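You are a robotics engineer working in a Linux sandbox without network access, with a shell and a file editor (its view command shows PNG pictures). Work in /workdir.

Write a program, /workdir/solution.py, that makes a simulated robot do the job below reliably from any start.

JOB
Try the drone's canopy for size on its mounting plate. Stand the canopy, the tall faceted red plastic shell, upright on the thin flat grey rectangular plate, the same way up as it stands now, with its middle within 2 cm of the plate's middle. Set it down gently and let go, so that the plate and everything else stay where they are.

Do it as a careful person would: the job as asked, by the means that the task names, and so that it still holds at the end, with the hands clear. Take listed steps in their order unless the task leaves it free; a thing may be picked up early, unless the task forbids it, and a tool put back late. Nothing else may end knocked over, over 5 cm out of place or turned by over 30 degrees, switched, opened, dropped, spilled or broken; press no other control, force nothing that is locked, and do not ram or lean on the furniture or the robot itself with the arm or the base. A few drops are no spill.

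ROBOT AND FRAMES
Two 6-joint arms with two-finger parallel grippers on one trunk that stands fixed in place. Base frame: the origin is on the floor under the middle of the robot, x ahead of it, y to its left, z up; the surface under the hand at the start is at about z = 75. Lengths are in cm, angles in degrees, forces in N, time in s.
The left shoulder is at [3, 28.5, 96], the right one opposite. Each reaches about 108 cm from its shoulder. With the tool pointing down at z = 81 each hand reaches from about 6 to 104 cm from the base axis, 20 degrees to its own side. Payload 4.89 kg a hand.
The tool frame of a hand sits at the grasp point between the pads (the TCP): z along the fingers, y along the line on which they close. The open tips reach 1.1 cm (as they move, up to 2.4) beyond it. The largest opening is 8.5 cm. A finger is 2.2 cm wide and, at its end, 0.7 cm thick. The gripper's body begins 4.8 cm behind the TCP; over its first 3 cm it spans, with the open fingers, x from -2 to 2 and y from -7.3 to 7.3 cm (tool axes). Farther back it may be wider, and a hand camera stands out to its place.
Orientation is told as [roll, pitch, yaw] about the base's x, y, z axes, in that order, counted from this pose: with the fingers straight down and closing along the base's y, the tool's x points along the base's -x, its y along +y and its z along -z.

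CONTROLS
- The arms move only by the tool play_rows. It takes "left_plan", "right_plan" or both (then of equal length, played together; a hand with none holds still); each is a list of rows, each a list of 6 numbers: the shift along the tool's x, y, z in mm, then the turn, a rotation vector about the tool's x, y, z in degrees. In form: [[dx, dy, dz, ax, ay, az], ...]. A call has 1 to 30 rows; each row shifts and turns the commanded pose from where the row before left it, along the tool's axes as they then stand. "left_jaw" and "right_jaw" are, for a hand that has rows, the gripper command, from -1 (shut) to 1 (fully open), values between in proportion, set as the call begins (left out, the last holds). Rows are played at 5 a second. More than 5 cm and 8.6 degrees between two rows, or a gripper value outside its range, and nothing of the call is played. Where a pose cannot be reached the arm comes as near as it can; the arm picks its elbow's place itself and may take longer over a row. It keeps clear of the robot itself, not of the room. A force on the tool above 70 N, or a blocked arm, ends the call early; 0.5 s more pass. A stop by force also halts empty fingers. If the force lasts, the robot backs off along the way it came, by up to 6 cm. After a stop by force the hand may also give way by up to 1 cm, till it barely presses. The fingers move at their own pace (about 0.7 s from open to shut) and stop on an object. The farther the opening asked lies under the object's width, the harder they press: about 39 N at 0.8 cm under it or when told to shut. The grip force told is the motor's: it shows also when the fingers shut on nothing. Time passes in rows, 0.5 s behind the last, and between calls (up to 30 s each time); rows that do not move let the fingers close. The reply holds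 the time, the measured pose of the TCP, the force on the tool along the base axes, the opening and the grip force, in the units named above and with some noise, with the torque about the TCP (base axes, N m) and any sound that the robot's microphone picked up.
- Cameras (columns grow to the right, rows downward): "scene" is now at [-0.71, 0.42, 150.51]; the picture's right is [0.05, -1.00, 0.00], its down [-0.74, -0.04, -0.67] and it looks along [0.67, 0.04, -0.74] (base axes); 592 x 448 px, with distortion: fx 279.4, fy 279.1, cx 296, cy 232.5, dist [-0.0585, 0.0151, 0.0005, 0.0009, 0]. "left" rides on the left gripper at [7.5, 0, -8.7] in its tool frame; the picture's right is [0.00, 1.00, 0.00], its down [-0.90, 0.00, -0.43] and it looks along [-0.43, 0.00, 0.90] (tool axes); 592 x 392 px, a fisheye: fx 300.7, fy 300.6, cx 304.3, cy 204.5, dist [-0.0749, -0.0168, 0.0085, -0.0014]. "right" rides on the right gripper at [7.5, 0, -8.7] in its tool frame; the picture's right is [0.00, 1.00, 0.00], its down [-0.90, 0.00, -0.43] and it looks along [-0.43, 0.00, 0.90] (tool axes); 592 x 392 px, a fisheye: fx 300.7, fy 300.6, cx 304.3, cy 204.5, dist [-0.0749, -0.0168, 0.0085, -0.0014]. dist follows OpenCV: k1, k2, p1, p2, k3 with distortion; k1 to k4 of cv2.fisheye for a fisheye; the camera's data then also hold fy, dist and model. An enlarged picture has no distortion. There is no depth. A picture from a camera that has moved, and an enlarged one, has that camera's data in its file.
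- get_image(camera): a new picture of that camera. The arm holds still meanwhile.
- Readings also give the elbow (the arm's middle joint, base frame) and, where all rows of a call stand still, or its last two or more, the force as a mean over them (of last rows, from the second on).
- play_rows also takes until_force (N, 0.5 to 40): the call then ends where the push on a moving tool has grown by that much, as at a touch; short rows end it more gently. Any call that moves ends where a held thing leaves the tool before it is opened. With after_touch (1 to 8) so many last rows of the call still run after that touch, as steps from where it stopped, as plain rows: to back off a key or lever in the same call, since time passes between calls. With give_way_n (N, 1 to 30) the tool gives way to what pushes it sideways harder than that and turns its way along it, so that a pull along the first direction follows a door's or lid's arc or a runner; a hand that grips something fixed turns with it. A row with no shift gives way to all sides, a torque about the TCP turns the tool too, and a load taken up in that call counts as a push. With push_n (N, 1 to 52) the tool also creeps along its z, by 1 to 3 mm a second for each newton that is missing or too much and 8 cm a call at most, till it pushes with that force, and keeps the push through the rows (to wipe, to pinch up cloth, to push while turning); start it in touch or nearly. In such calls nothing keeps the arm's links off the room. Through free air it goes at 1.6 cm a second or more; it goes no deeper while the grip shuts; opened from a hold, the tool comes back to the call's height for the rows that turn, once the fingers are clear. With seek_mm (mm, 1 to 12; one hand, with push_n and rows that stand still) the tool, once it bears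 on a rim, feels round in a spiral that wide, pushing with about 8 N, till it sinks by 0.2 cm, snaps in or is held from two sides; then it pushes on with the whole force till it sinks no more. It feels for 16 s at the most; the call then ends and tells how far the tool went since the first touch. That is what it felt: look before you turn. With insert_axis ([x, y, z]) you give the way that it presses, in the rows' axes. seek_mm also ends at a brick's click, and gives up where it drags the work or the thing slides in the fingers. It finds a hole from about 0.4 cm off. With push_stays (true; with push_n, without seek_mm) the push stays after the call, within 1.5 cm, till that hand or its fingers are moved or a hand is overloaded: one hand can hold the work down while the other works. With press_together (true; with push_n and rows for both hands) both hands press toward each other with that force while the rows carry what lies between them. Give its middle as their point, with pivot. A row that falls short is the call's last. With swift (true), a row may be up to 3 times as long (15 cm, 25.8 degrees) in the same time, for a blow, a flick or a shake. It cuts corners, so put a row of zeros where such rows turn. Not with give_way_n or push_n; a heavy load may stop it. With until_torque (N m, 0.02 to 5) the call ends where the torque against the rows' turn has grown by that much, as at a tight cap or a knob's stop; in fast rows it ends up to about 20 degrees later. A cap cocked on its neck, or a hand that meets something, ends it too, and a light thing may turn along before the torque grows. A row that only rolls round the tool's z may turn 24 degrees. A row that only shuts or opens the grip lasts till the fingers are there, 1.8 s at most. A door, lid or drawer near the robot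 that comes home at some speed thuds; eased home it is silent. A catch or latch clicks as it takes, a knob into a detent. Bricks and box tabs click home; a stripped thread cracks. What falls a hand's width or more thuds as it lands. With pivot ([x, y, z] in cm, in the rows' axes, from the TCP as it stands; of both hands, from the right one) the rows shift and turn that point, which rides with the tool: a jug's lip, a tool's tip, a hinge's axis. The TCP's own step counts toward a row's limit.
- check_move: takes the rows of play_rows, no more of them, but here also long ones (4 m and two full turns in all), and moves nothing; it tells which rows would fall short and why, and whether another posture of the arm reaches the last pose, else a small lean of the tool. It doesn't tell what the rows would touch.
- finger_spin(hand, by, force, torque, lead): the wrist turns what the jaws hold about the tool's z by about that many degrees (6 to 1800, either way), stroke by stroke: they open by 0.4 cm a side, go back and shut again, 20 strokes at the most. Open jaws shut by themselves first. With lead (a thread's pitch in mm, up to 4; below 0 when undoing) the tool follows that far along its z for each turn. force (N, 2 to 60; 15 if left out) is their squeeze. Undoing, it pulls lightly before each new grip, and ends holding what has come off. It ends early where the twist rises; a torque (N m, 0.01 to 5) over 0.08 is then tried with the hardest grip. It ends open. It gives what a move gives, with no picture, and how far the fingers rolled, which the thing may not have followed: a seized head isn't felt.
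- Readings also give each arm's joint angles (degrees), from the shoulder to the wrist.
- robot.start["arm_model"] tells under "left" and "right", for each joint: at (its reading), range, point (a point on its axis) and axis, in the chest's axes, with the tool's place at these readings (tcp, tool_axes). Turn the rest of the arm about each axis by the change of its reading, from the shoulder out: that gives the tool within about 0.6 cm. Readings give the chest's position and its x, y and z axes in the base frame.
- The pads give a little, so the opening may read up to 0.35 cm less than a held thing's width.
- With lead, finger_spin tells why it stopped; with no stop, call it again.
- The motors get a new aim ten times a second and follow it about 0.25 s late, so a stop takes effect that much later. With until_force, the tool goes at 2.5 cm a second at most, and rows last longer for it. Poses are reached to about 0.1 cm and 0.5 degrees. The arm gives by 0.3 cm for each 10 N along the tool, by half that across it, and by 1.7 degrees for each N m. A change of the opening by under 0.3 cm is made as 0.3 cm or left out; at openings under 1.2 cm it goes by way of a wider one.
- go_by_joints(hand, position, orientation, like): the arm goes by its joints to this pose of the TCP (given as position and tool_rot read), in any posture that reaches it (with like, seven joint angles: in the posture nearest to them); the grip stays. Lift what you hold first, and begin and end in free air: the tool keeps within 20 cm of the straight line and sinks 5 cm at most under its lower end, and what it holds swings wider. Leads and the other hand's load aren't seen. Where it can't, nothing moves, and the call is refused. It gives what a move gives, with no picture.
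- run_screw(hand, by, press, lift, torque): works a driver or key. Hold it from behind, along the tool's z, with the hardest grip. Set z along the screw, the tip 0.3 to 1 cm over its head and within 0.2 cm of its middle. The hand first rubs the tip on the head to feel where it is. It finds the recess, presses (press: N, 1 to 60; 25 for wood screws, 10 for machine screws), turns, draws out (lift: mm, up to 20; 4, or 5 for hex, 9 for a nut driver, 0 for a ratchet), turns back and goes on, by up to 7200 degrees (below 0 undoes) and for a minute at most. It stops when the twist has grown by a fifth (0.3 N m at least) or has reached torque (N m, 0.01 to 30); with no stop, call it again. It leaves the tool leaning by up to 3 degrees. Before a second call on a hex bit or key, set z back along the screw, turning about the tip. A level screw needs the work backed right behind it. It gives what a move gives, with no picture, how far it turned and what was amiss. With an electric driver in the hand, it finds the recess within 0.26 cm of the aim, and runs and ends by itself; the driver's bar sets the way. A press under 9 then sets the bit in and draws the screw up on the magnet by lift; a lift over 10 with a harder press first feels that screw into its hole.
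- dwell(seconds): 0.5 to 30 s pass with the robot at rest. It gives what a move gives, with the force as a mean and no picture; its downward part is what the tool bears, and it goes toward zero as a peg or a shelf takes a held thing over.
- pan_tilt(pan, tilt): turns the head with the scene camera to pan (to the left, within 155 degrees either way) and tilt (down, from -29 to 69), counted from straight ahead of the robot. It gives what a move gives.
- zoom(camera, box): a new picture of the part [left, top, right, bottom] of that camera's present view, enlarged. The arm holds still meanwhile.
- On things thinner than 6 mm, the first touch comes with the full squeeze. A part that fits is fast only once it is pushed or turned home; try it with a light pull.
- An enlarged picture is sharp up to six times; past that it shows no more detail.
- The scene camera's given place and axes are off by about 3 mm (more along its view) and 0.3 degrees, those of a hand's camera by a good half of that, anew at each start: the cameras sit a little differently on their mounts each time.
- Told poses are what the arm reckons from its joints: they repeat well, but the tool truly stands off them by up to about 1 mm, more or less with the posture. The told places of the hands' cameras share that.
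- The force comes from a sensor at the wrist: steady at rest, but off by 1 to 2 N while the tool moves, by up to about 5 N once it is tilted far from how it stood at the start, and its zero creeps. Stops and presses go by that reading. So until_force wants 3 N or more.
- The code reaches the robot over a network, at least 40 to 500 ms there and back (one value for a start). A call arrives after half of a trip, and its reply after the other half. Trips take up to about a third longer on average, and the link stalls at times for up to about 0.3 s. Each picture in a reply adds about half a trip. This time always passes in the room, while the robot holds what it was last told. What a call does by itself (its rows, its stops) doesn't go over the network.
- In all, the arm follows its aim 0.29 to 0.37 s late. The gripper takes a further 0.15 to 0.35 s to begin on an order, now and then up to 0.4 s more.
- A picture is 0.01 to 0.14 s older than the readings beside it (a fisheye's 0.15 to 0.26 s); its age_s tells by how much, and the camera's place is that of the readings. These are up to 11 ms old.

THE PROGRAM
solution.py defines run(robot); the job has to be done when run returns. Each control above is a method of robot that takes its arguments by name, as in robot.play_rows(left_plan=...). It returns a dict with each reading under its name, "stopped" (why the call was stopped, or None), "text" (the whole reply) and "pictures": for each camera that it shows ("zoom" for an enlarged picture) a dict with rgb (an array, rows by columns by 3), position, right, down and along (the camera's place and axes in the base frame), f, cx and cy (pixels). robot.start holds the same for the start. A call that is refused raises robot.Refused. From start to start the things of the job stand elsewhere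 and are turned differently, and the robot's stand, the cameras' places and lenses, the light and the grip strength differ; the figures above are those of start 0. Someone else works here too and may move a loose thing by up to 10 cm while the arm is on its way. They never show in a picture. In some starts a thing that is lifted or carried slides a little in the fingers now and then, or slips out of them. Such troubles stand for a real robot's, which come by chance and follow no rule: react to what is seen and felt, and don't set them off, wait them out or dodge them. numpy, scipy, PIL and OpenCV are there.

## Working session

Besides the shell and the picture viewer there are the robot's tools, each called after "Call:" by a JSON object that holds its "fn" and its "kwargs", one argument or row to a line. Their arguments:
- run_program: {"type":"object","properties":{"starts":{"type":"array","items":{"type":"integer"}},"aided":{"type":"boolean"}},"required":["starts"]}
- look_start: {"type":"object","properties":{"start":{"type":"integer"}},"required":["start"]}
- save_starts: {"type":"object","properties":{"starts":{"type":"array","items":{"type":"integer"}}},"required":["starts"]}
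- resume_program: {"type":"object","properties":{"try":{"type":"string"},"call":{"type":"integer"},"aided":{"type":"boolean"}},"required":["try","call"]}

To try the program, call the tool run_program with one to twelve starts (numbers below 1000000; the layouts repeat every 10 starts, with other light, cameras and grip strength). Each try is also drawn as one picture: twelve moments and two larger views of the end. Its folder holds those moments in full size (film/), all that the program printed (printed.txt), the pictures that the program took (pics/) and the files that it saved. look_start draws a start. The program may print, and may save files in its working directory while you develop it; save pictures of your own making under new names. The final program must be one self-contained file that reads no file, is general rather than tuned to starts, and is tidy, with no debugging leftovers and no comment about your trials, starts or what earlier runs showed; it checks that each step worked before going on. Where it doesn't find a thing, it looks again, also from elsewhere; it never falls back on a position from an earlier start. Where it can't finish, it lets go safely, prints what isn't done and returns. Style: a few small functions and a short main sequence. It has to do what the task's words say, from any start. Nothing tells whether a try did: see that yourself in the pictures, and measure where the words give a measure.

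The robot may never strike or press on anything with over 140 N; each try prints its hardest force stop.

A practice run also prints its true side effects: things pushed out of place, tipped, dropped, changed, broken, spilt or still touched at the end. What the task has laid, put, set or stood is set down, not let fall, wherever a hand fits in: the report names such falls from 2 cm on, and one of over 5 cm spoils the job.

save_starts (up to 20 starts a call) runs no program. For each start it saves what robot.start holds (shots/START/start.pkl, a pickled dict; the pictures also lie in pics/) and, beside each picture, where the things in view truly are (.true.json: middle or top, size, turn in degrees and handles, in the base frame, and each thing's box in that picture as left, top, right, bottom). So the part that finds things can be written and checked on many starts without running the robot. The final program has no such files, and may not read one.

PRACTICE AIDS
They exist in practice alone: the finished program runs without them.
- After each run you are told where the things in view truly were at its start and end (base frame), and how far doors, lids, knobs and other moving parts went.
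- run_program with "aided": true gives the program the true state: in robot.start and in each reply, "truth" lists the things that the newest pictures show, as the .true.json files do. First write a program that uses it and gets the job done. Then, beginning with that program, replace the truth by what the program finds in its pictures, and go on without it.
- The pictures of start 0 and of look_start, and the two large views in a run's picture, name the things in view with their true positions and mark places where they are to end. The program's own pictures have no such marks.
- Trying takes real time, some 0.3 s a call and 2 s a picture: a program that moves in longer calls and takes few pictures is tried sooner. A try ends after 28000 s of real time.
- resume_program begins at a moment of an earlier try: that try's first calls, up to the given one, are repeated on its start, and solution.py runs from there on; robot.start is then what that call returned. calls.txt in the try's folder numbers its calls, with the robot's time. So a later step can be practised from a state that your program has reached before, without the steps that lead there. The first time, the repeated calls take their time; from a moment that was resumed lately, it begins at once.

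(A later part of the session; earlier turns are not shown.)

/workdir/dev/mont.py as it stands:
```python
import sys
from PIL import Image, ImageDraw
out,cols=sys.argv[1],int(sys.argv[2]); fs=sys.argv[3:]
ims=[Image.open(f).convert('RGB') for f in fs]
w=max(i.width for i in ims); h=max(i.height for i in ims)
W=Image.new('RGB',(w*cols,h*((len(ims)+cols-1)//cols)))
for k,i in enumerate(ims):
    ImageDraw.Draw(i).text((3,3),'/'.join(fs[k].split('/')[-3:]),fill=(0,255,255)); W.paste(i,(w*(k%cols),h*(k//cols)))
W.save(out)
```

Call:
{"fn": "run_program", "kwargs": {
  "starts": [10,11,12,13],
  "aided": true
}}

```text
start 10: the program ran to its end; ended at 162 s after 59 calls; force stops 0; side effects: none; picture: runs/011_start10/film.png
truly, at the start (base frame, cm): red printed canopy middle [96.2, -8.4, 79.7], turned -90.0 degrees; grey mounting plate middle [87.9, -10.2, 75.6], turned -142.0 degrees; red propeller nut middle [63.6, -2.0, 94.7], turned -90.0 degrees; red propeller nut middle [63.6, 32.1, 94.7], turned -90.0 degrees; motor bell middle [63.6, -2.0, 92.5], turned to 0.0 degrees (shut 0.0, open 360.0); motor bell middle [63.6, 32.1, 92.5], turned to 0.0 degrees (shut 0.0, open 360.0); quadcopter middle [80.0, 16.4, 83.9], turned -90.0 degrees; soldering station power button middle [75.7, -51.2, 81.4], slid to -0.0 (shut 0.0, open 0.2); red battery lead middle [71.7, 16.4, 78.5]; temperature dial middle [74.9, -50.4, 77.6], turned to -60.0 degrees (shut -60.0, open 60.0); black battery lead middle [71.5, 16.7, 78.3]; flight battery middle [77.4, 14.2, 81.4], turned -90.0 degrees; soldering station middle [81.6, -48.0, 79.4], turned -90.0 degrees; iron cord middle [60.0, -36.3, 75.4]; flight battery's amber socket middle [71.2, 21.0,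 76.6], turned -28.0 degrees; red power lead middle [73.2, 24.5, 78.1]
truly, at the end (base frame, cm): red printed canopy middle [86.7, -11.0, 80.4], turned -75.0 degrees; grey mounting plate middle [87.9, -10.1, 75.6], turned -142.0 degrees; red propeller nut middle [96.4, -2.0, 94.7], turned -90.0 degrees; motor bell middle [96.4, -2.0, 92.5], turned to 0.0 degrees (shut 0.0, open 360.0); red propeller nut middle [63.6, -2.0, 94.7], turned -90.0 degrees; red propeller nut middle [63.6, 32.1, 94.7], turned -90.0 degrees; motor bell middle [63.6, -2.0, 92.5], turned to 0.0 degrees (shut 0.0, open 360.0); motor bell middle [63.6, 32.1, 92.5], turned to 0.0 degrees (shut 0.0, open 360.0); tail light button middle [92.5, -18.4, 78.7], slid to -0.0 (shut 0.0, open 0.2); blue painter's tape middle [94.6, -21.0, 80.0], turned -98.0 degrees; quadcopter middle [80.0, 16.4, 83.9], turned -90.0 degrees; red tail light middle [91.5, -15.2, 77.4], turned -101.0 degrees; soldering iron middle [77.0, -13.8, 76.3], turned -136.0 degrees; long steel screw middle [84.6, -7.0, 75.7], turned -50.0 degrees; long steel screw middle [85.1, -6.1, 75.7], turned -47.0 degrees; red battery lead middle [71.7, 16.4, 78.5]
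truly, parts that move: motor bell turns from 0 (shut) to 360 (open) degrees: 0 at the start, 0 to 0 on the way, 0 at the end; motor bell turns from 0 (shut) to 360 (open) degrees: 0 at the start, 0 to 0 on the way, 0 at the end; soldering station power button slides from 0 (shut) to 2 (open) mm: -0 at the start, -0 to -0 on the way, -0 at the end; temperature dial turns from -60 (shut) to 60 (open) degrees: -60 at the start, -60 to -60 on the way, -60 at the end; motor bell turns from 0 (shut) to 360 (open) degrees: 0 at the start, 0 to 0 on the way, 0 at the end; tail light button slides from 0 (shut) to 2 (open) mm: -0 at the start, -0 to -0 on the way, -0 at the end; motor bell turns from 0 (shut) to 360 (open) degrees: 0 at the start, 0 to 0 on the way, 0 at the end; 9 mm box's right catch turns from 0 (shut) to 80 (open) degrees: -0 at the start, -0 to -0 on the way, -0 at the end
Done: the canopy stands on the plate.

start 11: the program ran to its end; ended at 597 s after 228 calls; force stops 0; side effects: printed canopy tipped; tail light was pushed out of place; picture: runs/011_start11/film.png
truly, at the start (base frame, cm): red printed canopy middle [101.2, -3.4, 79.7], turned -90.0 degrees; grey mounting plate middle [92.9, -5.2, 75.6], turned -142.0 degrees; red propeller nut middle [68.6, 3.0, 94.7], turned -90.0 degrees; motor bell middle [68.6, 3.0, 92.5], turned to 0.0 degrees (shut 0.0, open 360.0); motor bell middle [68.6, 37.0, 92.5], turned to 0.0 degrees (shut 0.0, open 360.0); iron cord middle [65.0, -31.3, 75.4]; spare radio receiver middle [67.0, 5.6, 76.3], turned -63.0 degrees; tied jumper wire bundle middle [74.7, -10.6, 75.8], turned -90.0 degrees; four-wire signal lead middle [70.7, -6.9, 75.8], turned -90.0 degrees; red battery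 lead middle [76.7, 21.3, 78.5]; black battery lead middle [76.5, 21.7, 78.3]; soldering iron middle [82.0, -8.8, 76.3], turned -136.0 degrees; soldering station power button middle [80.7, -46.2, 81.4], slid to -0.0 (shut 0.0, open 0.2); five-wire signal lead middle [65.7, -0.6, 75.7], turned -90.0 degrees; quadcopter middle [85.0, 21.4, 83.9], turned -90.0 degrees; flight battery's amber socket middle [76.2, 26.0, 76.6], turned -28.0 degrees
truly, at the end (base frame, cm): red printed canopy middle [102.9, -0.1, 78.5], turned -37.0 degrees; grey mounting plate middle [92.7, -5.5, 75.6], turned -141.0 degrees; red propeller nut middle [68.6, 3.0, 94.7], turned -90.0 degrees; motor bell middle [68.6, 3.0, 92.5], turned to -0.0 degrees (shut 0.0, open 360.0); red propeller nut middle [101.4, 3.0, 94.7], turned -90.0 degrees; motor bell middle [101.4, 2.9, 92.5], turned to -0.0 degrees (shut 0.0, open 360.0); yellow screwdriver middle [83.4, 1.7, 76.2], turned 9.0 degrees; quadcopter middle [85.0, 21.4, 83.9], turned -90.0 degrees; screwdriver bit middle [81.2, -3.1, 75.7], turned 84.0 degrees; tiny black screw middle [78.6, -7.8, 75.7], turned -44.0 degrees; soldering iron middle [82.0, -8.8, 76.3], turned -135.0 degrees; long steel screw middle [89.6, -2.0, 75.7], turned -50.0 degrees; long steel screw middle [90.1, -0.4, 75.7], turned -44.0 degrees; long steel screw middle [90.1, -1.1, 75.7], turned -47.0 degrees; long steel screw middle [90.3, 0.3, 75.7], turned -45.0 degrees; long steel screw middle [90.4, 1.0, 75.7], turned -44.0 degrees
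truly, parts that move: motor bell turns from 0 (shut) to 360 (open) degrees: 0 at the start, 0 to 0 on the way, -0 at the end; motor bell turns from 0 (shut) to 360 (open) degrees: 0 at the start, 0 to 0 on the way, -0 at the end; soldering station power button slides from 0 (shut) to 2 (open) mm: -0 at the start, -0 to -0 on the way, -0 at the end; motor bell turns from 0 (shut) to 360 (open) degrees: 0 at the start, 0 to 0 on the way, 0 at the end; tail light button slides from 0 (shut) to 2 (open) mm: -0 at the start, -0 to -0 on the way, -0 at the end; temperature dial turns from -60 (shut) to 60 (open) degrees: -60 at the start, -60 to -60 on the way, -60 at the end; 9 mm box's right catch turns from 0 (shut) to 80 (open) degrees: -0 at the start, -0 to -0 on the way, -0 at the end; motor bell turns from 0 (shut) to 360 (open) degrees: 0 at the start, 0 to 0 on the way, -0 at the end
Looking again: the arm falls short of its goal.
Looking again: the arm falls short of its goal.
Looking again: the arm falls short of its goal.
Looking again: the canopy has not come to rest on the plate.
Looking again: the canopy has not come to rest on the plate.
Looking again: the canopy is not seen clearly.
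Not done: the canopy is not seen to stand on the plate.

start 12: the program ran to its end; ended at 355 s after 137 calls; force stops 0; side effects: printed canopy tipped; picture: runs/011_start12/film.png
truly, at the start (base frame, cm): red printed canopy middle [96.2, -3.4, 79.7], turned -90.0 degrees; grey mounting plate middle [87.9, -5.2, 75.6], turned -142.0 degrees; red propeller nut middle [63.6, 3.0, 94.7], turned -90.0 degrees; motor bell middle [63.6, 3.0, 92.5], turned to 0.0 degrees (shut 0.0, open 360.0); quadcopter middle [80.0, 21.4, 83.9], turned -90.0 degrees; red propeller nut middle [63.6, 37.0, 94.7], turned -90.0 degrees; motor bell middle [63.6, 37.0, 92.5], turned to 0.0 degrees (shut 0.0, open 360.0); red battery lead middle [71.7, 21.3, 78.5]; black battery lead middle [71.5, 21.7, 78.3]; flight battery middle [77.4, 19.2, 81.4], turned -90.0 degrees; flight battery's amber socket middle [71.2, 26.0, 76.6], turned -28.0 degrees; spare radio receiver middle [62.0, 5.6, 76.3], turned -63.0 degrees; quadcopter's amber plug middle [71.8, 27.2, 76.7], turned -28.0 degrees; red power lead middle [73.2, 29.4, 78.1]; black power lead middle [72.7, 29.8, 78.1]; iron cord middle [60.0, -31.3, 75.4]
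truly, at the end (base frame, cm): red printed canopy middle [98.5, 0.6, 78.5], turned -38.0 degrees; grey mounting plate middle [87.9, -5.2, 75.6], turned -142.0 degrees; red propeller nut middle [63.6, 3.0, 94.7], turned -90.0 degrees; motor bell middle [63.6, 3.0, 92.5], turned to 0.0 degrees (shut 0.0, open 360.0); quadcopter middle [80.0, 21.4, 83.9], turned -90.0 degrees; red propeller nut middle [63.6, 37.0, 94.7], turned -90.0 degrees; motor bell middle [63.6, 37.0, 92.5], turned to 0.0 degrees (shut 0.0, open 360.0); red battery lead middle [71.7, 21.3, 78.5]; black battery lead middle [71.5, 21.7, 78.3]; flight battery middle [77.4, 19.2, 81.4], turned -90.0 degrees; red propeller nut middle [96.4, 3.0, 94.7], turned -90.0 degrees; flight battery's amber socket middle [71.2, 26.0, 76.6], turned -28.0 degrees; yellow screwdriver middle [78.4, 1.7, 76.2], turned 9.0 degrees; spare radio receiver middle [62.0, 5.6, 76.3], turned -63.0 degrees; motor bell middle [96.4, 3.0, 92.5], turned to 0.0 degrees (shut 0.0, open 360.0); quadcopter's amber plug middle [71.8, 27.2, 76.7], turned -28.0 degrees
truly, parts that move: motor bell turns from 0 (shut) to 360 (open) degrees: 0 at the start, 0 to 0 on the way, 0 at the end; motor bell turns from 0 (shut) to 360 (open) degrees: 0 at the start, 0 to 0 on the way, 0 at the end; motor bell turns from 0 (shut) to 360 (open) degrees: 0 at the start, 0 to 0 on the way, 0 at the end; tail light button slides from 0 (shut) to 2 (open) mm: -0 at the start, -0 to -0 on the way, -0 at the end; motor bell turns from 0 (shut) to 360 (open) degrees: 0 at the start, 0 to 0 on the way, 0 at the end
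Looking again: stopped in row 5 (right hand): the held thing left the tool; the commanded pose is now the measured one.
Looking again: the canopy is not seen clearly.
Looking again: the canopy is not seen clearly.
Looking again: the canopy is not seen clearly.
Looking again: the canopy is not seen clearly.
Looking again: the canopy is not seen clearly.
Not done: the canopy is not seen to stand on the plate.

start 13: the program ran to its end; ended at 244 s after 90 calls; force stops 0; side effects: none; picture: runs/011_start13/film.png
truly, at the start (base frame, cm): red printed canopy middle [96.2, -8.4, 79.7], turned -90.0 degrees; grey mounting plate middle [87.9, -10.2, 75.6], turned -142.0 degrees; red propeller nut middle [63.6, 32.1, 94.7], turned -90.0 degrees; motor bell middle [63.6, 32.1, 92.5], turned to 0.0 degrees (shut 0.0, open 360.0); quadcopter middle [80.0, 16.4, 83.9], turned -90.0 degrees; flight battery middle [77.4, 14.2, 81.4], turned -90.0 degrees; red battery lead middle [71.7, 16.4, 78.5]; black battery lead middle [71.5, 16.7, 78.3]; red power lead middle [73.2, 24.5, 78.1]; black power lead middle [72.7, 24.8, 78.1]; quadcopter's amber plug middle [71.8, 22.2, 76.7], turned -28.0 degrees; flight battery's amber socket middle [71.2, 21.0, 76.6], turned -28.0 degrees; white towel middle [77.2, 14.5, 75.4], its own corners [[69.0, 60.0, 75.3], [47.4, -20.9, 75.3], [85.2, -31.0, 75.3], [107.1, 49.9, 75.3]], 98% lying open; pliers handle middle [66.2, 31.0, 75.9], turned to -0.0 degrees (shut 0.0, open 35.0); red propeller nut middle [63.6, -2.0, 94.7], turned -90.0 degrees; long-nose pliers middle [64.5, 29.4, 75.9], turned -85.0 degrees
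truly, at the end (base frame, cm): red printed canopy middle [86.9, -10.3, 80.4], turned -77.0 degrees; grey mounting plate middle [87.9, -10.2, 75.6], turned -142.0 degrees; red propeller nut middle [63.6, 32.1, 94.7], turned -90.0 degrees; motor bell middle [63.6, 32.1, 92.5], turned to 0.0 degrees (shut 0.0, open 360.0); quadcopter middle [80.0, 16.4, 83.9], turned -90.0 degrees; red propeller nut middle [96.4, -2.0, 94.7], turned -90.0 degrees; flight battery middle [77.4, 14.2, 81.4], turned -90.0 degrees; motor bell middle [96.4, -2.0, 92.5], turned to 0.0 degrees (shut 0.0, open 360.0); red battery lead middle [71.7, 16.4, 78.5]; black battery lead middle [71.5, 16.7, 78.3]; red power lead middle [73.2, 24.5, 78.1]; black power lead middle [72.7, 24.8, 78.1]; quadcopter's amber plug middle [71.8, 22.2, 76.7], turned -28.0 degrees; flight battery's amber socket middle [71.2, 21.0, 76.6], turned -28.0 degrees; blue painter's tape middle [94.6, -21.0, 80.0], turned -98.0 degrees; red tail light middle [91.5, -15.1, 77.4], turned -100.0 degrees
truly, parts that move: motor bell turns from 0 (shut) to 360 (open) degrees: 0 at the start, 0 to 0 on the way, 0 at the end; pliers handle turns from 0 (shut) to 35 (open) degrees: -0 at the start, -0 to -0 on the way, -0 at the end; motor bell turns from 0 (shut) to 360 (open) degrees: 0 at the start, 0 to 0 on the way, 0 at the end; motor bell turns from 0 (shut) to 360 (open) degrees: 0 at the start, 0 to 0 on the way, 0 at the end; tail light button slides from 0 (shut) to 2 (open) mm: -0 at the start, -0 to -0 on the way, -0 at the end; motor bell turns from 0 (shut) to 360 (open) degrees: 0 at the start, 0 to 0 on the way, 0 at the end
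Looking again: stopped in row 5 (right hand): the held thing left the tool; the commanded pose is now the measured one.
Done: the canopy stands on the plate.
```

```bash
cd /workdir && cut -c1-220 runs/011_start12/log.txt | head -60
```

```text
find_canopy 0.96 1 [96.91 -3.71 75.  ] [ 0.   0.  45.3]
find_canopy 0.96 7 [96.14 -3.3  75.32] [-0.   0.5 44.7]
plate 0.47 [87.77 -5.05 75.8 ] 35
stands_on [ 7.9  -3.35 -0.68] 8.58 0.50
glimpse 0.97 [87.66 -5.4  76.  ]
plan [ 1.9  -0.28  4.8 ] [180. -43.   0.] lift 4.20 mid [91.27 -5.7 ] off [-1.12 -0.66] 69.75 [0.74 0.9  3.21 1.87 0.26 1.67 1.35]
  24 t 83.30 [93.41, -6.39, 86.78] F [-1.2, 1.6, 2.3] gap 6.72 0.10 
track 0.99 [96.09 -3.35 75.32] [-0.   0.5 44.7] 0.07
  26 t 87.80 [97.66, -2.1, 80.08] F [-1.8, 1.0, 1.1] gap 6.72 0.00 
track 0.97 [96.07 -3.36 75.32] [-0.   0.5 44.8] 0.09
  28 t 90.40 [97.67, -2.15, 80.09] F [-1.7, 0.9, 1.6] gap 4.68 21.50 
track 0.92 [96.   -3.27 75.37] [-0.2  0.4 45.7] 0.25
  30 t 92.80 [97.87, -2.26, 83.78] F [-1.6, 0.7, 1.4] gap 3.75 0.10 stopped in row 5 (right hand): the held thing left the tool; the commanded 
    truth 30 red printed canopy [98.4, 0.5, 78.6] -41.00 80
PRINT Looking again: stopped in row 5 (right hand): the held thing left the tool; the commanded pose is now the measured one.
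  31 t 95.20 [97.87, -2.26, 83.79] F [-1.9, 0.8, 1.6] gap 6.75 0.00 
    truth 31 red printed canopy [98.5, 0.6, 78.5] -38.00 82
  32 t 99.50 [93.52, -6.53, 90.39] F [-1.1, 0.7, 1.3] gap 6.75 0.10 
find_canopy 0.45 1 [98.67 -1.4  75.  ] [   0.     0.  -138.7]
find_canopy 0.93 1 [77.25  6.58 75.  ] [  0.    0.  -77.9]
find_canopy 0.30 7 [98.22 -0.66 76.08] [-1.000e-01 -2.600e+00 -1.169e+02]
find_canopy 0.34 2 [81.28 34.61 77.73] [  -4.     4.8 -137.1]
find_canopy 0.30 7 [98.22 -0.66 76.08] [-1.000e-01 -2.600e+00 -1.169e+02]
PRINT Looking again: the canopy is not seen clearly.
find_canopy 0.49 1 [99.55 -1.37 75.  ] [   0.     0.  -115.2]
find_canopy 0.91 1 [77.26  6.56 75.  ] [  0.    0.  -76.7]
find_canopy 0.33 7 [97.75 -0.75 76.78] [   1.8   -1.9 -118.4]
find_canopy 0.52 3 [70.89  1.31 84.  ] [  36.7   -5.4 -125.1]
find_canopy 0.33 7 [97.75 -0.75 76.78] [   1.8   -1.9 -118.4]
PRINT Looking again: the canopy is not seen clearly.
find_canopy 0.47 1 [95.73 -0.62 75.  ] [  0.    0.  -40.7]
find_canopy 0.88 1 [77.38  6.56 75.  ] [  0.    0.  -79.1]
find_canopy 0.32 7 [98.19 -0.76 76.18] [   2.3   -3.2 -115.7]
find_canopy 0.88 2 [71.19 -0.82 86.99] [  1.9  21.8 177.7]
find_canopy 0.33 7 [98.16 -0.73 76.24] [   2.    -2.6 -116.1]
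PRINT Looking again: the canopy is not seen clearly.
find_canopy 0.43 1 [99.1  -1.49 75.  ] [  0.    0.  -18.4]
find_canopy 0.91 1 [77.25  6.57 75.  ] [  0.    0.  -78.7]
find_canopy 0.32 7 [97.06 -0.82 78.  ] [   0.3    4.  -121.2]
find_canopy 0.71 3 [67.78  0.34 82.66] [-31.8  -2.8 -32.7]
find_canopy 0.32 7 [97.06 -0.82 78.  ] [   0.3    4.  -121.2]
PRINT Looking again: the canopy is not seen clearly.
find_canopy 0.43 1 [99.17 -1.66 75.  ] [   0.     0.  -120.4]
find_canopy 0.92 1 [77.22  6.56 75.  ] [  0.   0. -77.]
find_canopy 0.32 7 [98.09 -0.67 76.27] [-1.000e-01 -1.800e+00 -1.174e+02]
find_canopy 0.88 2 [71.28 -0.71 81.61] [ -1.6  23.5 171.9]
find_canopy 0.40 2 [80.71 38.19 78.06] [ 15.5  -8.7 -52.8]
PRINT Looking again: the canopy is not seen clearly.
find_canopy 0.52 1 [98.22 -1.38 75.  ] [   0.     0.  -132.1]
find_canopy 0.88 1 [77.35  6.57 75.  ] [  0.    0.  -78.5]
PRINT Not done: the canopy is not seen to stand on the plate.
cpu 112.57
```

```bash
cd /workdir && cut -c1-200 runs/011_start11/log.txt | head -150
```

```text
find_canopy 0.94 1 [101.34  -3.35  75.  ] [ 0.   0.  44.6]
find_canopy 0.96 7 [101.34  -3.46  75.46] [-0.   0.2 44.6]
plate 0.48 [92.97 -5.21 76.1 ] 35
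stands_on [ 7.87 -3.36 -0.84] 8.56 0.17
glimpse 0.97 [91.63 -5.09 76.3 ]
plan [ 1.9  -0.28  4.8 ] [180. -43.   0.] lift 4.20 mid [96.34 -5.5 ] off [-1.19 -0.22] 54.55 [0.9  0.9  3.21 1.89 0.39 1.73 1.49]
  24 t 82.70 [98.56, -6.66, 86.8] F [2.1, 0.7, 1.0] gap 6.72 0.10 
track 0.99 [101.21  -3.51  75.46] [-0.   0.2 44.5] 0.15
  26 t 87.80 [102.94, -2.26, 80.29] F [1.3, 0.4, 1.1] gap 6.72 0.00 
track 0.95 [101.16  -3.57  75.46] [-0.   0.2 44.7] 0.22
  28 t 91.00 [102.94, -2.26, 80.31] F [1.6, 0.5, 1.0] gap 4.60 40.20 
track 0.94 [101.22  -3.58  75.38] [ 0.2  0.  44.2] 0.22
  30 t 94.10 [103.05, -2.15, 84.52] F [2.2, 0.5, -0.6] gap 4.60 40.10 
    truth 30 red printed canopy [101.4, -3.4, 83.9] -90.00 0
track 0.90 [101.36  -3.44  79.61] [ 0.2 -0.1 44.2] 0.05
glimpse 0.98 [91.93 -5.01 76.3 ]
  34 t 98.60 [97.97, -4.03, 84.66] F [2.2, 0.9, 0.5] gap 4.60 40.00 
    truth 34 red printed canopy [96.4, -5.4, 84.1] -85.00 1
  35 t 101.80 [92.32, -4.01, 84.54] F [2.1, 0.1, 1.2] gap 4.60 39.70 
    truth 35 red printed canopy [90.9, -5.5, 83.9] -80.00 1
track 0.73 [90.87 -5.61 79.62] [ 0.3  0.3 54.8] 0.03
glimpse 0.91 [91.85 -5.05 76.3 ]
  39 t 107.20 [93.26, -3.81, 81.85] F [2.7, 0.2, 0.9] gap 4.56 38.00 
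    truth 39 red printed canopy [91.9, -5.5, 81.1] -78.00 1
  40 t 109.70 [93.27, -3.8, 81.1] F [1.2, 0.8, 3.2] gap 4.56 38.60 stopped in row 8 (right hand): the force on the tool changed by as much as 
    truth 40 red printed canopy [91.9, -5.5, 80.3] -78.00 1
track 0.58 [92.51 -4.42 75.84] [ 0.2 -8.9 54.4] 1.37
landed -0.46
stands_on [-0.61  0.65 -0.52] 0.89 8.91
  42 t 112.60 [92.08, -4.28, 84.69] F [2.1, -0.1, -0.1] gap 4.56 39.00 
    truth 42 red printed canopy [90.6, -6.0, 84.3] -77.00 9
  43 t 115.70 [97.63, -4.33, 84.67] F [0.7, 0.4, 0.0] gap 4.56 38.90 
    truth 43 red printed canopy [96.0, -6.0, 84.3] -82.00 9
  44 t 118.80 [101.97, -2.71, 84.67] F [1.8, 1.0, 0.9] gap 4.56 38.00 
    truth 44 red printed canopy [100.2, -4.2, 84.3] -87.00 9
PRINT Looking again: the arm falls short of its goal.
  45 t 125.70 [102.02, -2.73, 80.42] F [1.3, 0.4, 0.0] gap 4.56 38.10 
    truth 45 red printed canopy [100.3, -4.2, 80.0] -87.00 9
    truth 45 grey mounting plate [92.7, -5.4, 75.6] -140.00 0
    truth 45 red tail light [95.6, -10.9, 77.2] -101.00 15
  46 t 127.20 [102.03, -2.72, 80.41] F [1.4, 0.4, 0.8] gap 4.56 38.60 stopped in row 3 (right hand): the force on the tool changed by as much as 
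  47 t 129.70 [102.03, -2.73, 80.42] F [1.4, 0.2, 0.1] gap 6.72 0.00 
  48 t 134.20 [98.44, -6.28, 87.82] F [2.3, 0.2, 1.0] gap 6.72 0.10 
find_canopy 0.80 1 [100.72  -4.05  75.  ] [ 0.   0.  57.4]
find_canopy 0.95 7 [99.91 -4.82 75.77] [-0.9 10.3 47.9]
plate 0.41 [92.96 -5.55 76.1 ] 45
stands_on [ 6.26 -4.28 -0.61] 7.58 10.29
glimpse 0.96 [91.56 -5.22 76.3 ]
plan [ 1.9  -0.28  4.8 ] [180. -43.   0.] lift 3.80 mid [96.44 -5.64] off [0.07 0.64] 37.89 [0.98 0.98 1.89 2.24 0.57 2.33 1.4 ]
  71 t 207.40 [98.56, -6.49, 87.76] F [1.7, 0.5, 0.6] gap 6.72 0.00 
track 1.00 [99.84 -4.83 75.78] [-0.9 10.3 47.8] 0.07
  73 t 212.90 [101.73, -2.97, 80.16] F [1.6, 0.0, 0.9] gap 6.72 0.00 
track 0.97 [99.78 -4.87 75.79] [-0.8 10.3 48.1] 0.15
  75 t 216.30 [101.73, -2.97, 80.15] F [1.3, -0.2, 0.9] gap 4.68 39.60 
track 0.98 [99.88 -4.79 75.73] [-1.   9.4 48.2] 0.16
  77 t 218.00 [101.73, -2.97, 80.15] F [1.5, 0.0, 1.0] gap 4.68 40.30 
PRINT Looking again: the arm falls short of its goal.
  78 t 219.50 [101.73, -2.97, 80.15] F [1.6, -0.1, 1.6] gap 4.68 40.10 stopped in row 4 (right hand): the force on the tool changed by as much as 
  79 t 222.20 [101.73, -2.97, 80.15] F [1.6, -0.1, 0.9] gap 6.72 0.10 
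  80 t 226.80 [98.33, -6.48, 87.68] F [1.7, 0.5, -0.1] gap 6.72 0.10 
find_canopy 0.77 1 [100.69  -4.09  75.  ] [ 0.   0.  56.6]
find_canopy 0.95 7 [99.93 -4.83 75.8 ] [-1.2 10.3 47.8]
plate 0.42 [92.96 -5.55 76.25] 46
stands_on [ 6.2  -4.39 -0.73] 7.59 10.33
glimpse 0.93 [91.27 -5.24 76.45]
plan [ 1.9  -0.28  4.8 ] [180. -43.   0.] lift 3.80 mid [96.64 -5.52] off [0.34 0.78] 32.76 [0.94 1.18 1.32 1.46 0.68 2.28 1.37]
  103 t 296.10 [98.53, -6.49, 87.8] F [2.3, -0.3, 1.3] gap 6.72 0.10 
track 1.00 [99.84 -4.81 75.81] [-1.3 10.2 47.4] 0.13
  105 t 301.20 [101.77, -3.0, 80.11] F [2.1, 0.3, 0.6] gap 6.72 0.00 
track 0.99 [99.79 -4.88 75.82] [-1.2 10.3 48.1] 0.17
  107 t 304.60 [101.77, -3.0, 80.14] F [2.4, 0.3, 0.3] gap 4.68 39.80 
track 0.97 [99.89 -4.83 75.73] [-0.8  9.6 48.1] 0.13
  109 t 306.50 [101.78, -3.0, 81.09] F [1.1, 0.4, 0.7] gap 4.68 40.00 
    truth 109 red printed canopy [100.3, -4.2, 81.0] -87.00 10
PRINT Looking again: the arm falls short of its goal.
  110 t 309.30 [101.77, -2.97, 80.13] F [3.1, 0.0, 2.1] gap 4.68 39.90 stopped in row 10 (right hand): the force on the tool changed by as much as
    truth 110 red printed canopy [100.3, -4.2, 80.0] -86.00 10
  111 t 311.80 [101.77, -2.97, 80.13] F [2.8, 0.0, 1.4] gap 6.72 0.00 
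  112 t 316.40 [98.38, -6.46, 87.72] F [0.9, 0.3, -0.1] gap 6.72 0.10 
find_canopy 0.79 1 [100.64  -4.15  75.  ] [ 0.   0.  56.9]
find_canopy 0.95 7 [99.93 -4.87 75.83] [-1.   9.8 47.9]
plate 0.42 [92.95 -5.59 76.25] 45
stands_on [ 6.24 -4.3  -0.69] 7.58 9.88
glimpse 0.94 [91.26 -5.25 76.45]
plan [ 1.9  -0.28  4.8 ] [180. -46.   0.] lift 4.60 mid [96.59 -6.63] off [-0.07 -0.49] 57.90 [0.94 0.94 3.28 1.34 0.51 1.34 1.62]
  135 t 385.80 [98.29, -6.88, 87.45] F [0.9, -0.6, 1.8] gap 6.72 0.00 
track 0.99 [99.86 -4.87 75.83] [-1.   9.8 47.7] 0.08
  137 t 390.80 [101.93, -3.04, 80.32] F [1.8, -0.2, 1.2] gap 6.72 0.10 
track 0.96 [99.83 -4.92 75.84] [-0.9  9.8 48.2] 0.13
  139 t 394.00 [101.92, -3.06, 80.3] F [1.5, -0.5, 1.5] gap 4.60 40.00 
track 0.99 [99.94 -4.96 75.73] [-0.9  9.6 47.2] 0.20
  141 t 397.20 [101.91, -2.97, 85.0] F [1.4, 0.9, 0.7] gap 4.60 40.00 
    truth 141 red printed canopy [100.4, -4.2, 84.7] -86.00 10
track 0.98 [99.98 -4.88 80.39] [-1.   9.2 48.1] 0.05
glimpse 0.86 [91.4  -5.25 76.45]
  145 t 401.20 [98.16, -4.86, 85.23] F [1.5, 0.4, 1.1] gap 4.60 39.70 
    truth 145 red printed canopy [96.8, -6.2, 84.8] -82.00 6
  146 t 403.80 [94.06, -4.9, 85.37] F [2.5, 0.1, 1.2] gap 4.60 40.00 
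    truth 146 red printed canopy [92.9, -6.3, 84.7] -77.00 1
track 0.77 [92.89 -6.34 80.33] [-0.3 -0.6 57.7] 0.11
glimpse 0.96 [91.48 -5.18 76.45]
  150 t 409.80 [94.1, -4.64, 82.29] F [2.4, -0.2, 2.6] gap 4.60 40.40 stopped in row 17 (right hand): the force on the tool changed by as much as
    truth 150 red printed canopy [92.9, -6.0, 81.7] -77.00 1
    truth 150 red tail light [95.3, -10.8, 77.2] -101.00 7
track 0.80 [92.82 -6.21 77.36] [ 0.1  0.6 57.8] 0.19
landed 0.91
stands_on [-0.48 -0.34  0.91] 0.58 0.64
  152 t 412.40 [94.02, -4.87, 85.28] F [0.9, 0.2, -0.8] gap 4.60 39.90 
    truth 152 red printed canopy [92.8, -6.3, 84.7] -77.00 1
    truth 152 red tail light [95.6, -10.9, 77.2] -101.00 15
  153 t 415.00 [98.21, -4.89, 85.25] F [1.6, 0.3, 0.2] gap 4.60 40.40 
    truth 153 red printed canopy [96.9, -6.2, 84.8] -82.00 5
  154 t 417.70 [101.93, -2.92, 85.04] F [1.6, 0.0, 0.7] gap 4.56 37.00 
    truth 154 red printed canopy [100.3, -4.4, 84.5] -84.00 11
PRINT Looking again: the canopy has not come to rest on the plate.
  155 t 424.60 [101.93, -2.96, 80.6] F [0.9, 1.0, 3.3] gap 4.56 37.30 
    truth 155 red printed canopy [100.3, -4.5, 80.0] -84.00 11
    truth 155 red tail light [95.5, -11.1, 77.2] -100.00 15
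  156 t 426.00 [101.92, -2.98, 80.6] F [0.9, 0.8, 3.3] gap 4.56 37.10 stopped in row 3 (right hand): the force on the tool changed by as much as 
  157 t 428.80 [101.91, -2.98, 80.6] F [0.6, 1.0, 1.8] gap 6.72 0.10 
    truth 157 red printed canopy [99.9, -5.3, 79.7] -86.00 0
  158 t 433.30 [98.33, -6.91, 87.83] F [0.9, 0.3, -0.1] gap 6.67 0.10 
find_canopy 0.94 1 [100.   -5.2  75. ] [ 0.  0. 48.]
find_canopy 0.92 7 [100.01  -5.33  75.5 ] [ 0.1 -0.2 48.3]
plate 0.44 [92.94 -5.63 76.4 ] 46
stands_on [ 5.12 -4.88 -1.1 ] 7.07 0.17
glimpse 0.90 [91.11 -5.17 76.6 ]
plan [ 1.9  -0.28  4.8 ] [180. -40.   0.] lift 2.20 mid [96.82 -4.75] off [0.41 0.86] 38.35 [0.49 1.91 1.73 1.73 0.03 2.17 1.44]
  181 t 497.10 [97.66, -8.46, 87.21] F [1.1, 0.0, 1.3] gap 6.72 0.10 
track 0.95 [99.93 -5.37 75.5 ] [ 0.1 -0.2 48.1] 0.11
  183 t 502.20 [101.5, -4.13, 80.35] F [1.2, 0.2, 1.0] gap 6.72 0.00 
track 0.90 [99.87 -5.37 75.5 ] [ 0.1 -0.2 48.4] 0.15
  185 t 505.40 [101.5, -4.14, 80.38] F [1.1, 0.3, 1.2] gap 4.63 39.30 
track 0.87 [99.99 -5.41 75.36] [-0.  -0.2 47.7] 0.18
  187 t 507.80 [101.54, -3.99, 82.66] F [1.7, 0.8, 0.6] gap 4.63 40.00 
    truth 187 red printed canopy [100.0, -5.3, 82.0] -86.00 0
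track 0.84 [100.04  -5.27  77.78] [ 0.2 -0.4 48.6] 0.17
glimpse 0.89 [91.25 -5.17 76.6 ]
  191 t 511.30 [98.47, -3.57, 82.58] F [1.5, 0.0, 1.0] gap 4.63 40.30 
    truth 191 red printed canopy [96.9, -4.7, 81.9] -91.00 0
  192 t 513.50 [95.34, -3.19, 82.55] F [1.4, 0.9, 0.7] gap 4.63 40.40 
    truth 192 red printed canopy [93.6, -4.2, 81.9] -96.00 0
    truth 192 red tail light [95.4, -11.0, 77.2] -99.00 12
track 0.81 [93.61 -4.23 77.57] [-0.1 -0.1 38.3] 0.12
glimpse 0.89 [91.32 -5.25 76.6 ]
  196 t 516.80 [95.04, -3.62, 82.29] F [2.0, 1.8, 2.5] gap 4.63 39.70 stopped in row 4 (right hand): the force on the tool changed by as much as 
    truth 196 red printed canopy [93.3, -4.6, 81.6] -96.00 1
    truth 196 red tail light [95.1, -11.1, 77.3] -99.00 1
track 0.82 [93.3  -4.68 77.31] [-0.2  0.1 38.2] 0.01
landed 0.71
```

```bash
cd /workdir && ls runs/011_start11/pics | head -60 | tr '\n' ' '; echo; sed -n 1,45p runs/011_start11/calls.txt | cut -c1-100; sed -n 6,26p runs/011_start13/log.txt | cut -c1-180
```

```text
000_left.json 000_left.png 000_right.json 000_right.png 000_scene.json 000_scene.png 002_scene.json 002_scene.png 003_scene.json 003_scene.png 004_zoom.json 004_zoom.png 009_right.json 009_right.png 011_right.json 011_right.png 014_right.json 014_right.png 017_right.json 017_right.png 019_right.json 019_right.png 022_right.json 022_right.png 024_right.json 024_right.png 025_scene.json 025_scene.png 026_zoom.json 026_zoom.png 031_right.json 031_right.png 034_right.json 034_right.png 036_right.json 036_right.png 039_right.json 039_right.png 040_scene.json 040_scene.png 041_zoom.json 041_zoom.png 045_right.json 045_right.png 046_scene.json 046_scene.png 047_zoom.json 047_zoom.png 051_right.json 051_right.png 064_scene.json 064_scene.png 065_scene.json 065_scene.png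 066_zoom.json 066_zoom.png 068_right.json 068_right.png 071_right.json 071_right.png 
1 1.4 s pan_tilt
2 1.9 s get_image
3 2.3 s get_image
4 2.7 s zoom
5 5.9 s play_rows
6 7.1 s play_rows
7 21.9 s play_rows
8 22.2 s get_image
9 26.7 s play_rows
10 27.0 s get_image
11 31.1 s play_rows
12 31.4 s get_image
13 34.8 s play_rows
14 35.1 s get_image
15 39.3 s play_rows
16 39.5 s get_image
17 44.0 s play_rows
18 44.3 s get_image
19 47.9 s play_rows
20 48.2 s get_image
21 55.2 s get_image
22 55.7 s zoom
23 76.9 s play_rows
24 82.7 s play_rows
25 83.0 s get_image
26 87.8 s play_rows
27 88.1 s get_image
28 91.0 s play_rows
29 91.3 s get_image
30 94.1 s play_rows
31 94.4 s get_image
32 94.9 s get_image
33 95.3 s zoom
34 98.6 s play_rows
35 101.8 s play_rows
36 102.1 s get_image
37 102.6 s get_image
38 103.0 s zoom
39 107.2 s play_rows
40 109.7 s play_rows
41 110.0 s get_image
42 112.6 s play_rows
43 115.7 s play_rows
44 118.8 s play_rows
45 125.7 s play_rows
plan [ 1.9  -0.28  4.8 ] [180. -43.   0.] lift 4.20 mid [ 91.12 -10.61] off [-1.13 -0.3 ] 54.96 [0.84 0.97 3.2  1.76 0.26 1.68 1.62]
  24 t 83.20 [93.43, -11.62, 86.65] F [-0.2, -0.1, 3.0] gap 6.73 0.10 
track 0.99 [96.05 -8.54 75.19] [ 0.4  0.6 44.9] 0.05
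  26 t 88.00 [97.62, -7.28, 80.02] F [-0.1, -0.2, 3.1] gap 6.73 0.00 
track 0.95 [96.12 -8.56 75.19] [ 0.4  0.6 45.1] 0.10
  28 t 90.90 [97.7, -7.29, 80.0] F [-0.2, -0.5, 3.3] gap 4.69 23.70 
track 0.92 [96.16 -8.51 75.32] [-0.1 -0.3 44.5] 0.22
  30 t 93.50 [97.66, -7.3, 84.05] F [-0.2, -0.4, 2.8] gap 3.76 0.10 stopped in row 5 (right hand): the held thing left the tool; the commanded 
    truth 30 red printed canopy [96.3, -8.1, 79.7] -81.00 0
PRINT Looking again: stopped in row 5 (right hand): the held thing left the tool; the commanded pose is now the measured one.
  31 t 96.20 [97.67, -7.31, 84.06] F [-0.3, -0.1, 2.5] gap 6.77 0.20 
  32 t 100.70 [93.53, -11.59, 90.71] F [-0.1, 0.0, 2.3] gap 6.77 0.10 
find_canopy 0.82 1 [95.96 -8.65 75.  ] [ 0.   0.  52.7]
find_canopy 0.94 7 [96.07 -8.13 75.18] [ 0.7  0.4 53.8]
plate 0.47 [ 87.63 -10.31  75.8 ] 35
stands_on [ 8.2  -3.11 -0.82] 8.77 0.82
glimpse 0.97 [ 86.65 -10.67  76.  ]
plan [ 1.9  -0.28  4.8 ] [180. -40.   0.] lift 4.20 mid [ 91.33 -10.3 ] off [-0.88 -0.13] 58.81 [1.13 1.13 3.7  1.86 0.82 1.75 1.3 ]
  55 t 171.60 [94.17, -11.41, 86.86] F [-0.4, 0.3, 3.1] gap 6.77 0.00 
track 0.99 [96.12 -8.14 75.18] [ 0.7  0.4 54.1] 0.07
  57 t 176.40 [97.44, -6.83, 80.02] F [0.0, 0.2, 2.7] gap 6.77 0.00 
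```

View /workdir/runs/011_start12/film.png

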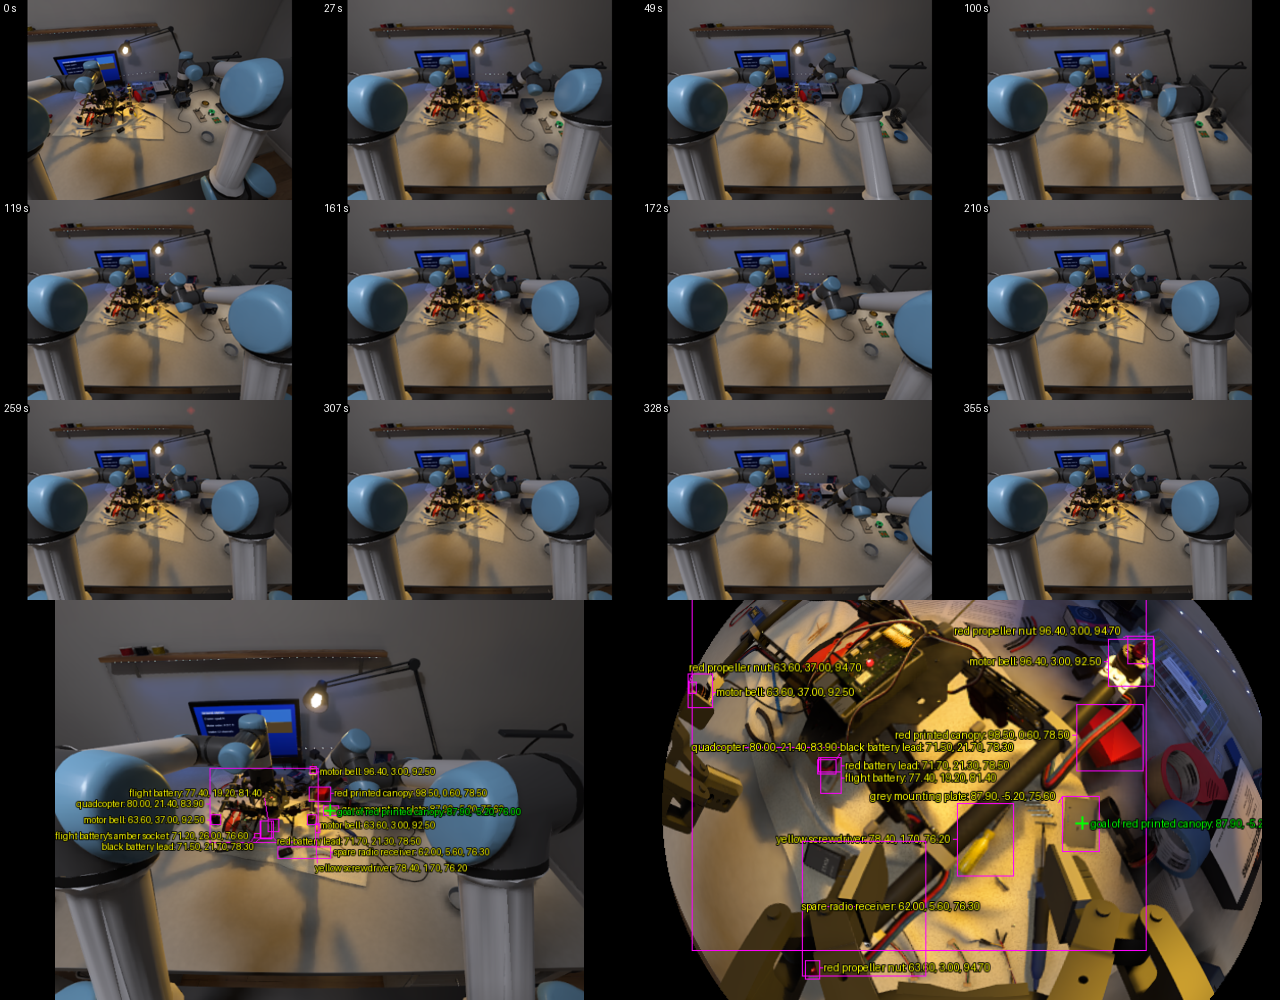

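```bash
cd /workdir && for r in runs/010* runs/011*; do echo $r; grep -E "gap 4\.[0-9]+ |left the tool" $r/log.txt | head -5 | cut -c1-120; done; for r in runs/007*; do echo $r; grep -iE "left the tool|gap|shut" $r/log.txt | head -4 | cut -c1-160; done; python3 dev/mont.py /tmp/m.png 2 runs/011_start11/pics/036_right.png runs/011_start11/pics/039_right.png runs/011_start11/pics/045_right.png runs/011_start11/pics/051_right.png
```

```text
runs/010_start0
  27 t 92.10 [97.72, -7.22, 80.39] F [-0.5, 0.0, 0.7] gap 4.64 30.80 
  29 t 94.80 [97.75, -7.19, 83.98] F [-0.1, 0.5, -0.5] gap 4.64 30.80 
  33 t 99.00 [92.95, -8.71, 84.11] F [-0.3, 0.3, 0.0] gap 4.64 31.10 
  37 t 103.50 [87.67, -8.0, 84.09] F [0.2, -0.3, -0.5] gap 4.64 30.50 
  41 t 109.40 [87.68, -8.0, 81.02] F [-0.2, -0.1, 1.5] gap 4.64 30.70 stopped in row 18 (right hand): the force on the t
runs/010_start7
  27 t 90.70 [102.71, -2.51, 79.69] F [-0.1, -0.5, 0.8] gap 4.72 43.80 
  29 t 93.00 [102.58, -2.46, 83.29] F [-0.4, -0.7, -0.1] gap 4.72 43.50 
  33 t 96.70 [97.96, -4.0, 83.35] F [0.5, -0.4, 1.1] gap 4.55 37.60 
  37 t 100.30 [93.67, -2.78, 83.7] F [0.3, -0.1, 0.0] gap 4.55 37.30 
  41 t 105.50 [93.62, -2.79, 80.87] F [-0.1, -0.6, 2.1] gap 4.55 37.70 stopped in row 18 (right hand): the force on the 
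runs/011_start10
  28 t 94.10 [98.12, -7.4, 79.92] F [-2.6, -2.2, 2.6] gap 4.69 35.50 
  30 t 97.40 [97.99, -7.21, 84.06] F [-2.4, -2.1, 1.5] gap 4.69 35.50 
  34 t 102.30 [92.87, -9.43, 84.08] F [-1.7, -2.4, 2.4] gap 4.69 34.90 
  35 t 105.60 [87.33, -9.71, 84.03] F [-1.8, -2.2, 2.3] gap 4.69 35.00 
  39 t 111.50 [88.1, -9.3, 80.98] F [-2.0, -2.8, 2.1] gap 4.69 35.30 
runs/011_start11
  28 t 91.00 [102.94, -2.26, 80.31] F [1.6, 0.5, 1.0] gap 4.60 40.20 
  30 t 94.10 [103.05, -2.15, 84.52] F [2.2, 0.5, -0.6] gap 4.60 40.10 
  34 t 98.60 [97.97, -4.03, 84.66] F [2.2, 0.9, 0.5] gap 4.60 40.00 
  35 t 101.80 [92.32, -4.01, 84.54] F [2.1, 0.1, 1.2] gap 4.60 39.70 
  39 t 107.20 [93.26, -3.81, 81.85] F [2.7, 0.2, 0.9] gap 4.56 38.00 
runs/011_start12
  28 t 90.40 [97.67, -2.15, 80.09] F [-1.7, 0.9, 1.6] gap 4.68 21.50 
  30 t 92.80 [97.87, -2.26, 83.78] F [-1.6, 0.7, 1.4] gap 3.75 0.10 stopped in row 5 (right hand): the held thing left t
PRINT Looking again: stopped in row 5 (right hand): the held thing left the tool; the commanded pose is now the measured
runs/011_start13
  28 t 90.90 [97.7, -7.29, 80.0] F [-0.2, -0.5, 3.3] gap 4.69 23.70 
  30 t 93.50 [97.66, -7.3, 84.05] F [-0.2, -0.4, 2.8] gap 3.76 0.10 stopped in row 5 (right hand): the held thing left t
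PRINT Looking again: stopped in row 5 (right hand): the held thing left the tool; the commanded pose is now the measured
  59 t 179.20 [97.43, -6.83, 80.03] F [-0.1, 0.2, 3.5] gap 4.72 25.30 
  61 t 182.10 [97.48, -6.74, 84.07] F [-0.5, 0.2, 2.2] gap 4.72 25.30 
runs/007_start1
go [ 56.9 -24.5 103. ] err [-0.01  0.02 -0.01] 0.0 F [0.0, -0.1, -0.1] gap 8.51 0.0 t 1.6 []
go [ 65. -32. 103.] err [ 0.   -0.01  0.02] 0.2 F [-0.2, 0.5, -0.6] gap 8.51 0.0 t 7.0 []
go [ 85.6 -24.6  99. ] err [-0.08  0.05  0.03] 0.4 F [-0.2, 0.1, -1.3] gap 8.51 0.0 t 9.7 []
go [ 94.1 -23.2  99. ] err [-0.05  0.05 -0.08] 0.4 F [-0.3, 0.5, -0.8] gap 8.51 0.0 t 11.6 []
runs/007_start2
go [ 53.1 -26.5 103. ] err [ 0.   -0.01  0.05] 0.1 F [0.1, -0.2, -0.4] gap 8.51 0.1 t 1.0 []
go [ 65. -32. 103.] err [0.02 0.01 0.03] 0.3 F [-0.4, -0.4, -0.3] gap 8.51 0.1 t 6.3 []
go [ 80.6 -24.6  99. ] err [ 0.   -0.02  0.01] 0.4 F [-0.9, -0.8, -0.2] gap 8.51 0.1 t 8.7 []
go [ 89.1 -23.2  99. ] err [0.02 0.01 0.02] 0.4 F [-1.4, -0.7, -0.3] gap 8.51 0.0 t 10.2 []
runs/007_start3
go [ 54.2 -28.9 103. ] err [-0.04  0.01 -0.02] 0.1 F [0.1, -0.1, 0.2] gap 8.51 0.0 t 1.3 []
go [ 65. -32. 103.] err [0.01 0.03 0.01] 0.1 F [0.2, -0.1, 0.3] gap 8.51 0.0 t 6.7 []
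go [ 80.6 -29.6  99. ] err [-0.01  0.01  0.08] 0.1 F [0.3, -0.1, -0.3] gap 8.51 0.1 t 8.8 []
go [ 89.1 -28.2  99. ] err [-0.05  0.04  0.06] 0.1 F [0.7, 0.2, 0.2] gap 8.51 0.1 t 10.6 []
runs/007_start4
go [ 61.7 -34.3 103. ] err [-0.06  0.01 -0.05] 0.0 F [-0.3, 0.0, -0.7] gap 8.51 0.1 t 1.5 []
go [ 65. -32. 103.] err [0.01 0.03 0.01] 0.1 F [-0.9, -0.5, -1.1] gap 8.51 0.0 t 6.9 []
go [ 85.6 -24.6  99. ] err [-0.08  0.1   0.01] 0.2 F [-0.2, -1.9, -3.7] gap 8.51 0.0 t 9.5 []
go [ 94.1 -23.2  99. ] err [-0.09  0.03 -0.06] 0.1 F [-0.2, -2.1, -3.9] gap 8.51 0.1 t 11.3 []
runs/007_start5
go [ 71.8 -27.9 103. ] err [0.01 0.03 0.01] 0.0 F [0.5, -0.5, -0.5] gap 8.51 0.1 t 1.5 []
go [ 65. -32. 103.] err [0.   0.03 0.03] 0.1 F [1.0, -0.2, -0.3] gap 8.51 0.1 t 6.8 []
go [ 80.6 -24.6  99. ] err [-0.02  0.05 -0.04] 0.4 F [0.5, -2.2, 0.8] gap 8.51 0.1 t 9.1 []
go [ 89.1 -23.2  99. ] err [-0.07  0.07 -0.08] 0.4 F [0.1, -1.8, 0.0] gap 8.51 0.1 t 10.7 []
runs/007_start6
go [ 67.9 -35.3 103. ] err [0.   0.01 0.03] 0.0 F [0.1, 0.2, 0.0] gap 8.53 0.0 t 1.1 []
go [ 65. -32. 103.] err [0.05 0.03 0.02] 0.2 F [0.6, -0.5, -0.5] gap 8.53 0.0 t 6.4 []
go [ 80.6 -29.6  99. ] err [ 0.01 -0.03  0.01] 0.1 F [0.3, -0.6, 0.2] gap 8.53 0.0 t 8.6 []
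go [ 89.1 -28.2  99. ] err [-0.03  0.11  0.09] 0.2 F [-0.3, 0.4, 0.4] gap 8.53 0.0 t 10.2 []
runs/007_start7
go [ 54.1 -25.4 103. ] err [0.02 0.03 0.02] 0.0 F [-0.4, 0.3, 0.3] gap 8.5 0.1 t 1.2 []
go [ 65. -32. 103.] err [-0.03 -0.02  0.01] 0.4 F [-0.4, -0.2, -1.0] gap 8.5 0.1 t 6.5 []
go [ 85.6 -24.6  99. ] err [-0.08  0.03  0.  ] 0.4 F [-0.2, -0.6, -0.2] gap 8.5 0.2 t 9.1 []
go [ 94.1 -23.2  99. ] err [-0.06 -0.   -0.09] 0.4 F [-0.3, -0.2, 0.1] gap 8.5 0.1 t 10.7 []
runs/007_start8
go [ 62.2 -29.2 103. ] err [0.01 0.02 0.05] 0.1 F [-0.5, 0.7, 0.0] gap 8.52 0.1 t 1.7 []
go [ 65. -32. 103.] err [0.   0.02 0.06] 0.2 F [-0.2, 0.5, 0.1] gap 8.52 0.0 t 7.0 []
go [ 80.6 -24.6  99. ] err [-0.01 -0.04 -0.02] 0.2 F [-0.9, 0.3, 0.3] gap 8.52 0.1 t 9.5 []
go [ 89.1 -23.2  99. ] err [-0.02 -0.01  0.05] 0.2 F [-0.8, -0.3, 0.7] gap 8.52 0.1 t 11.2 []
```

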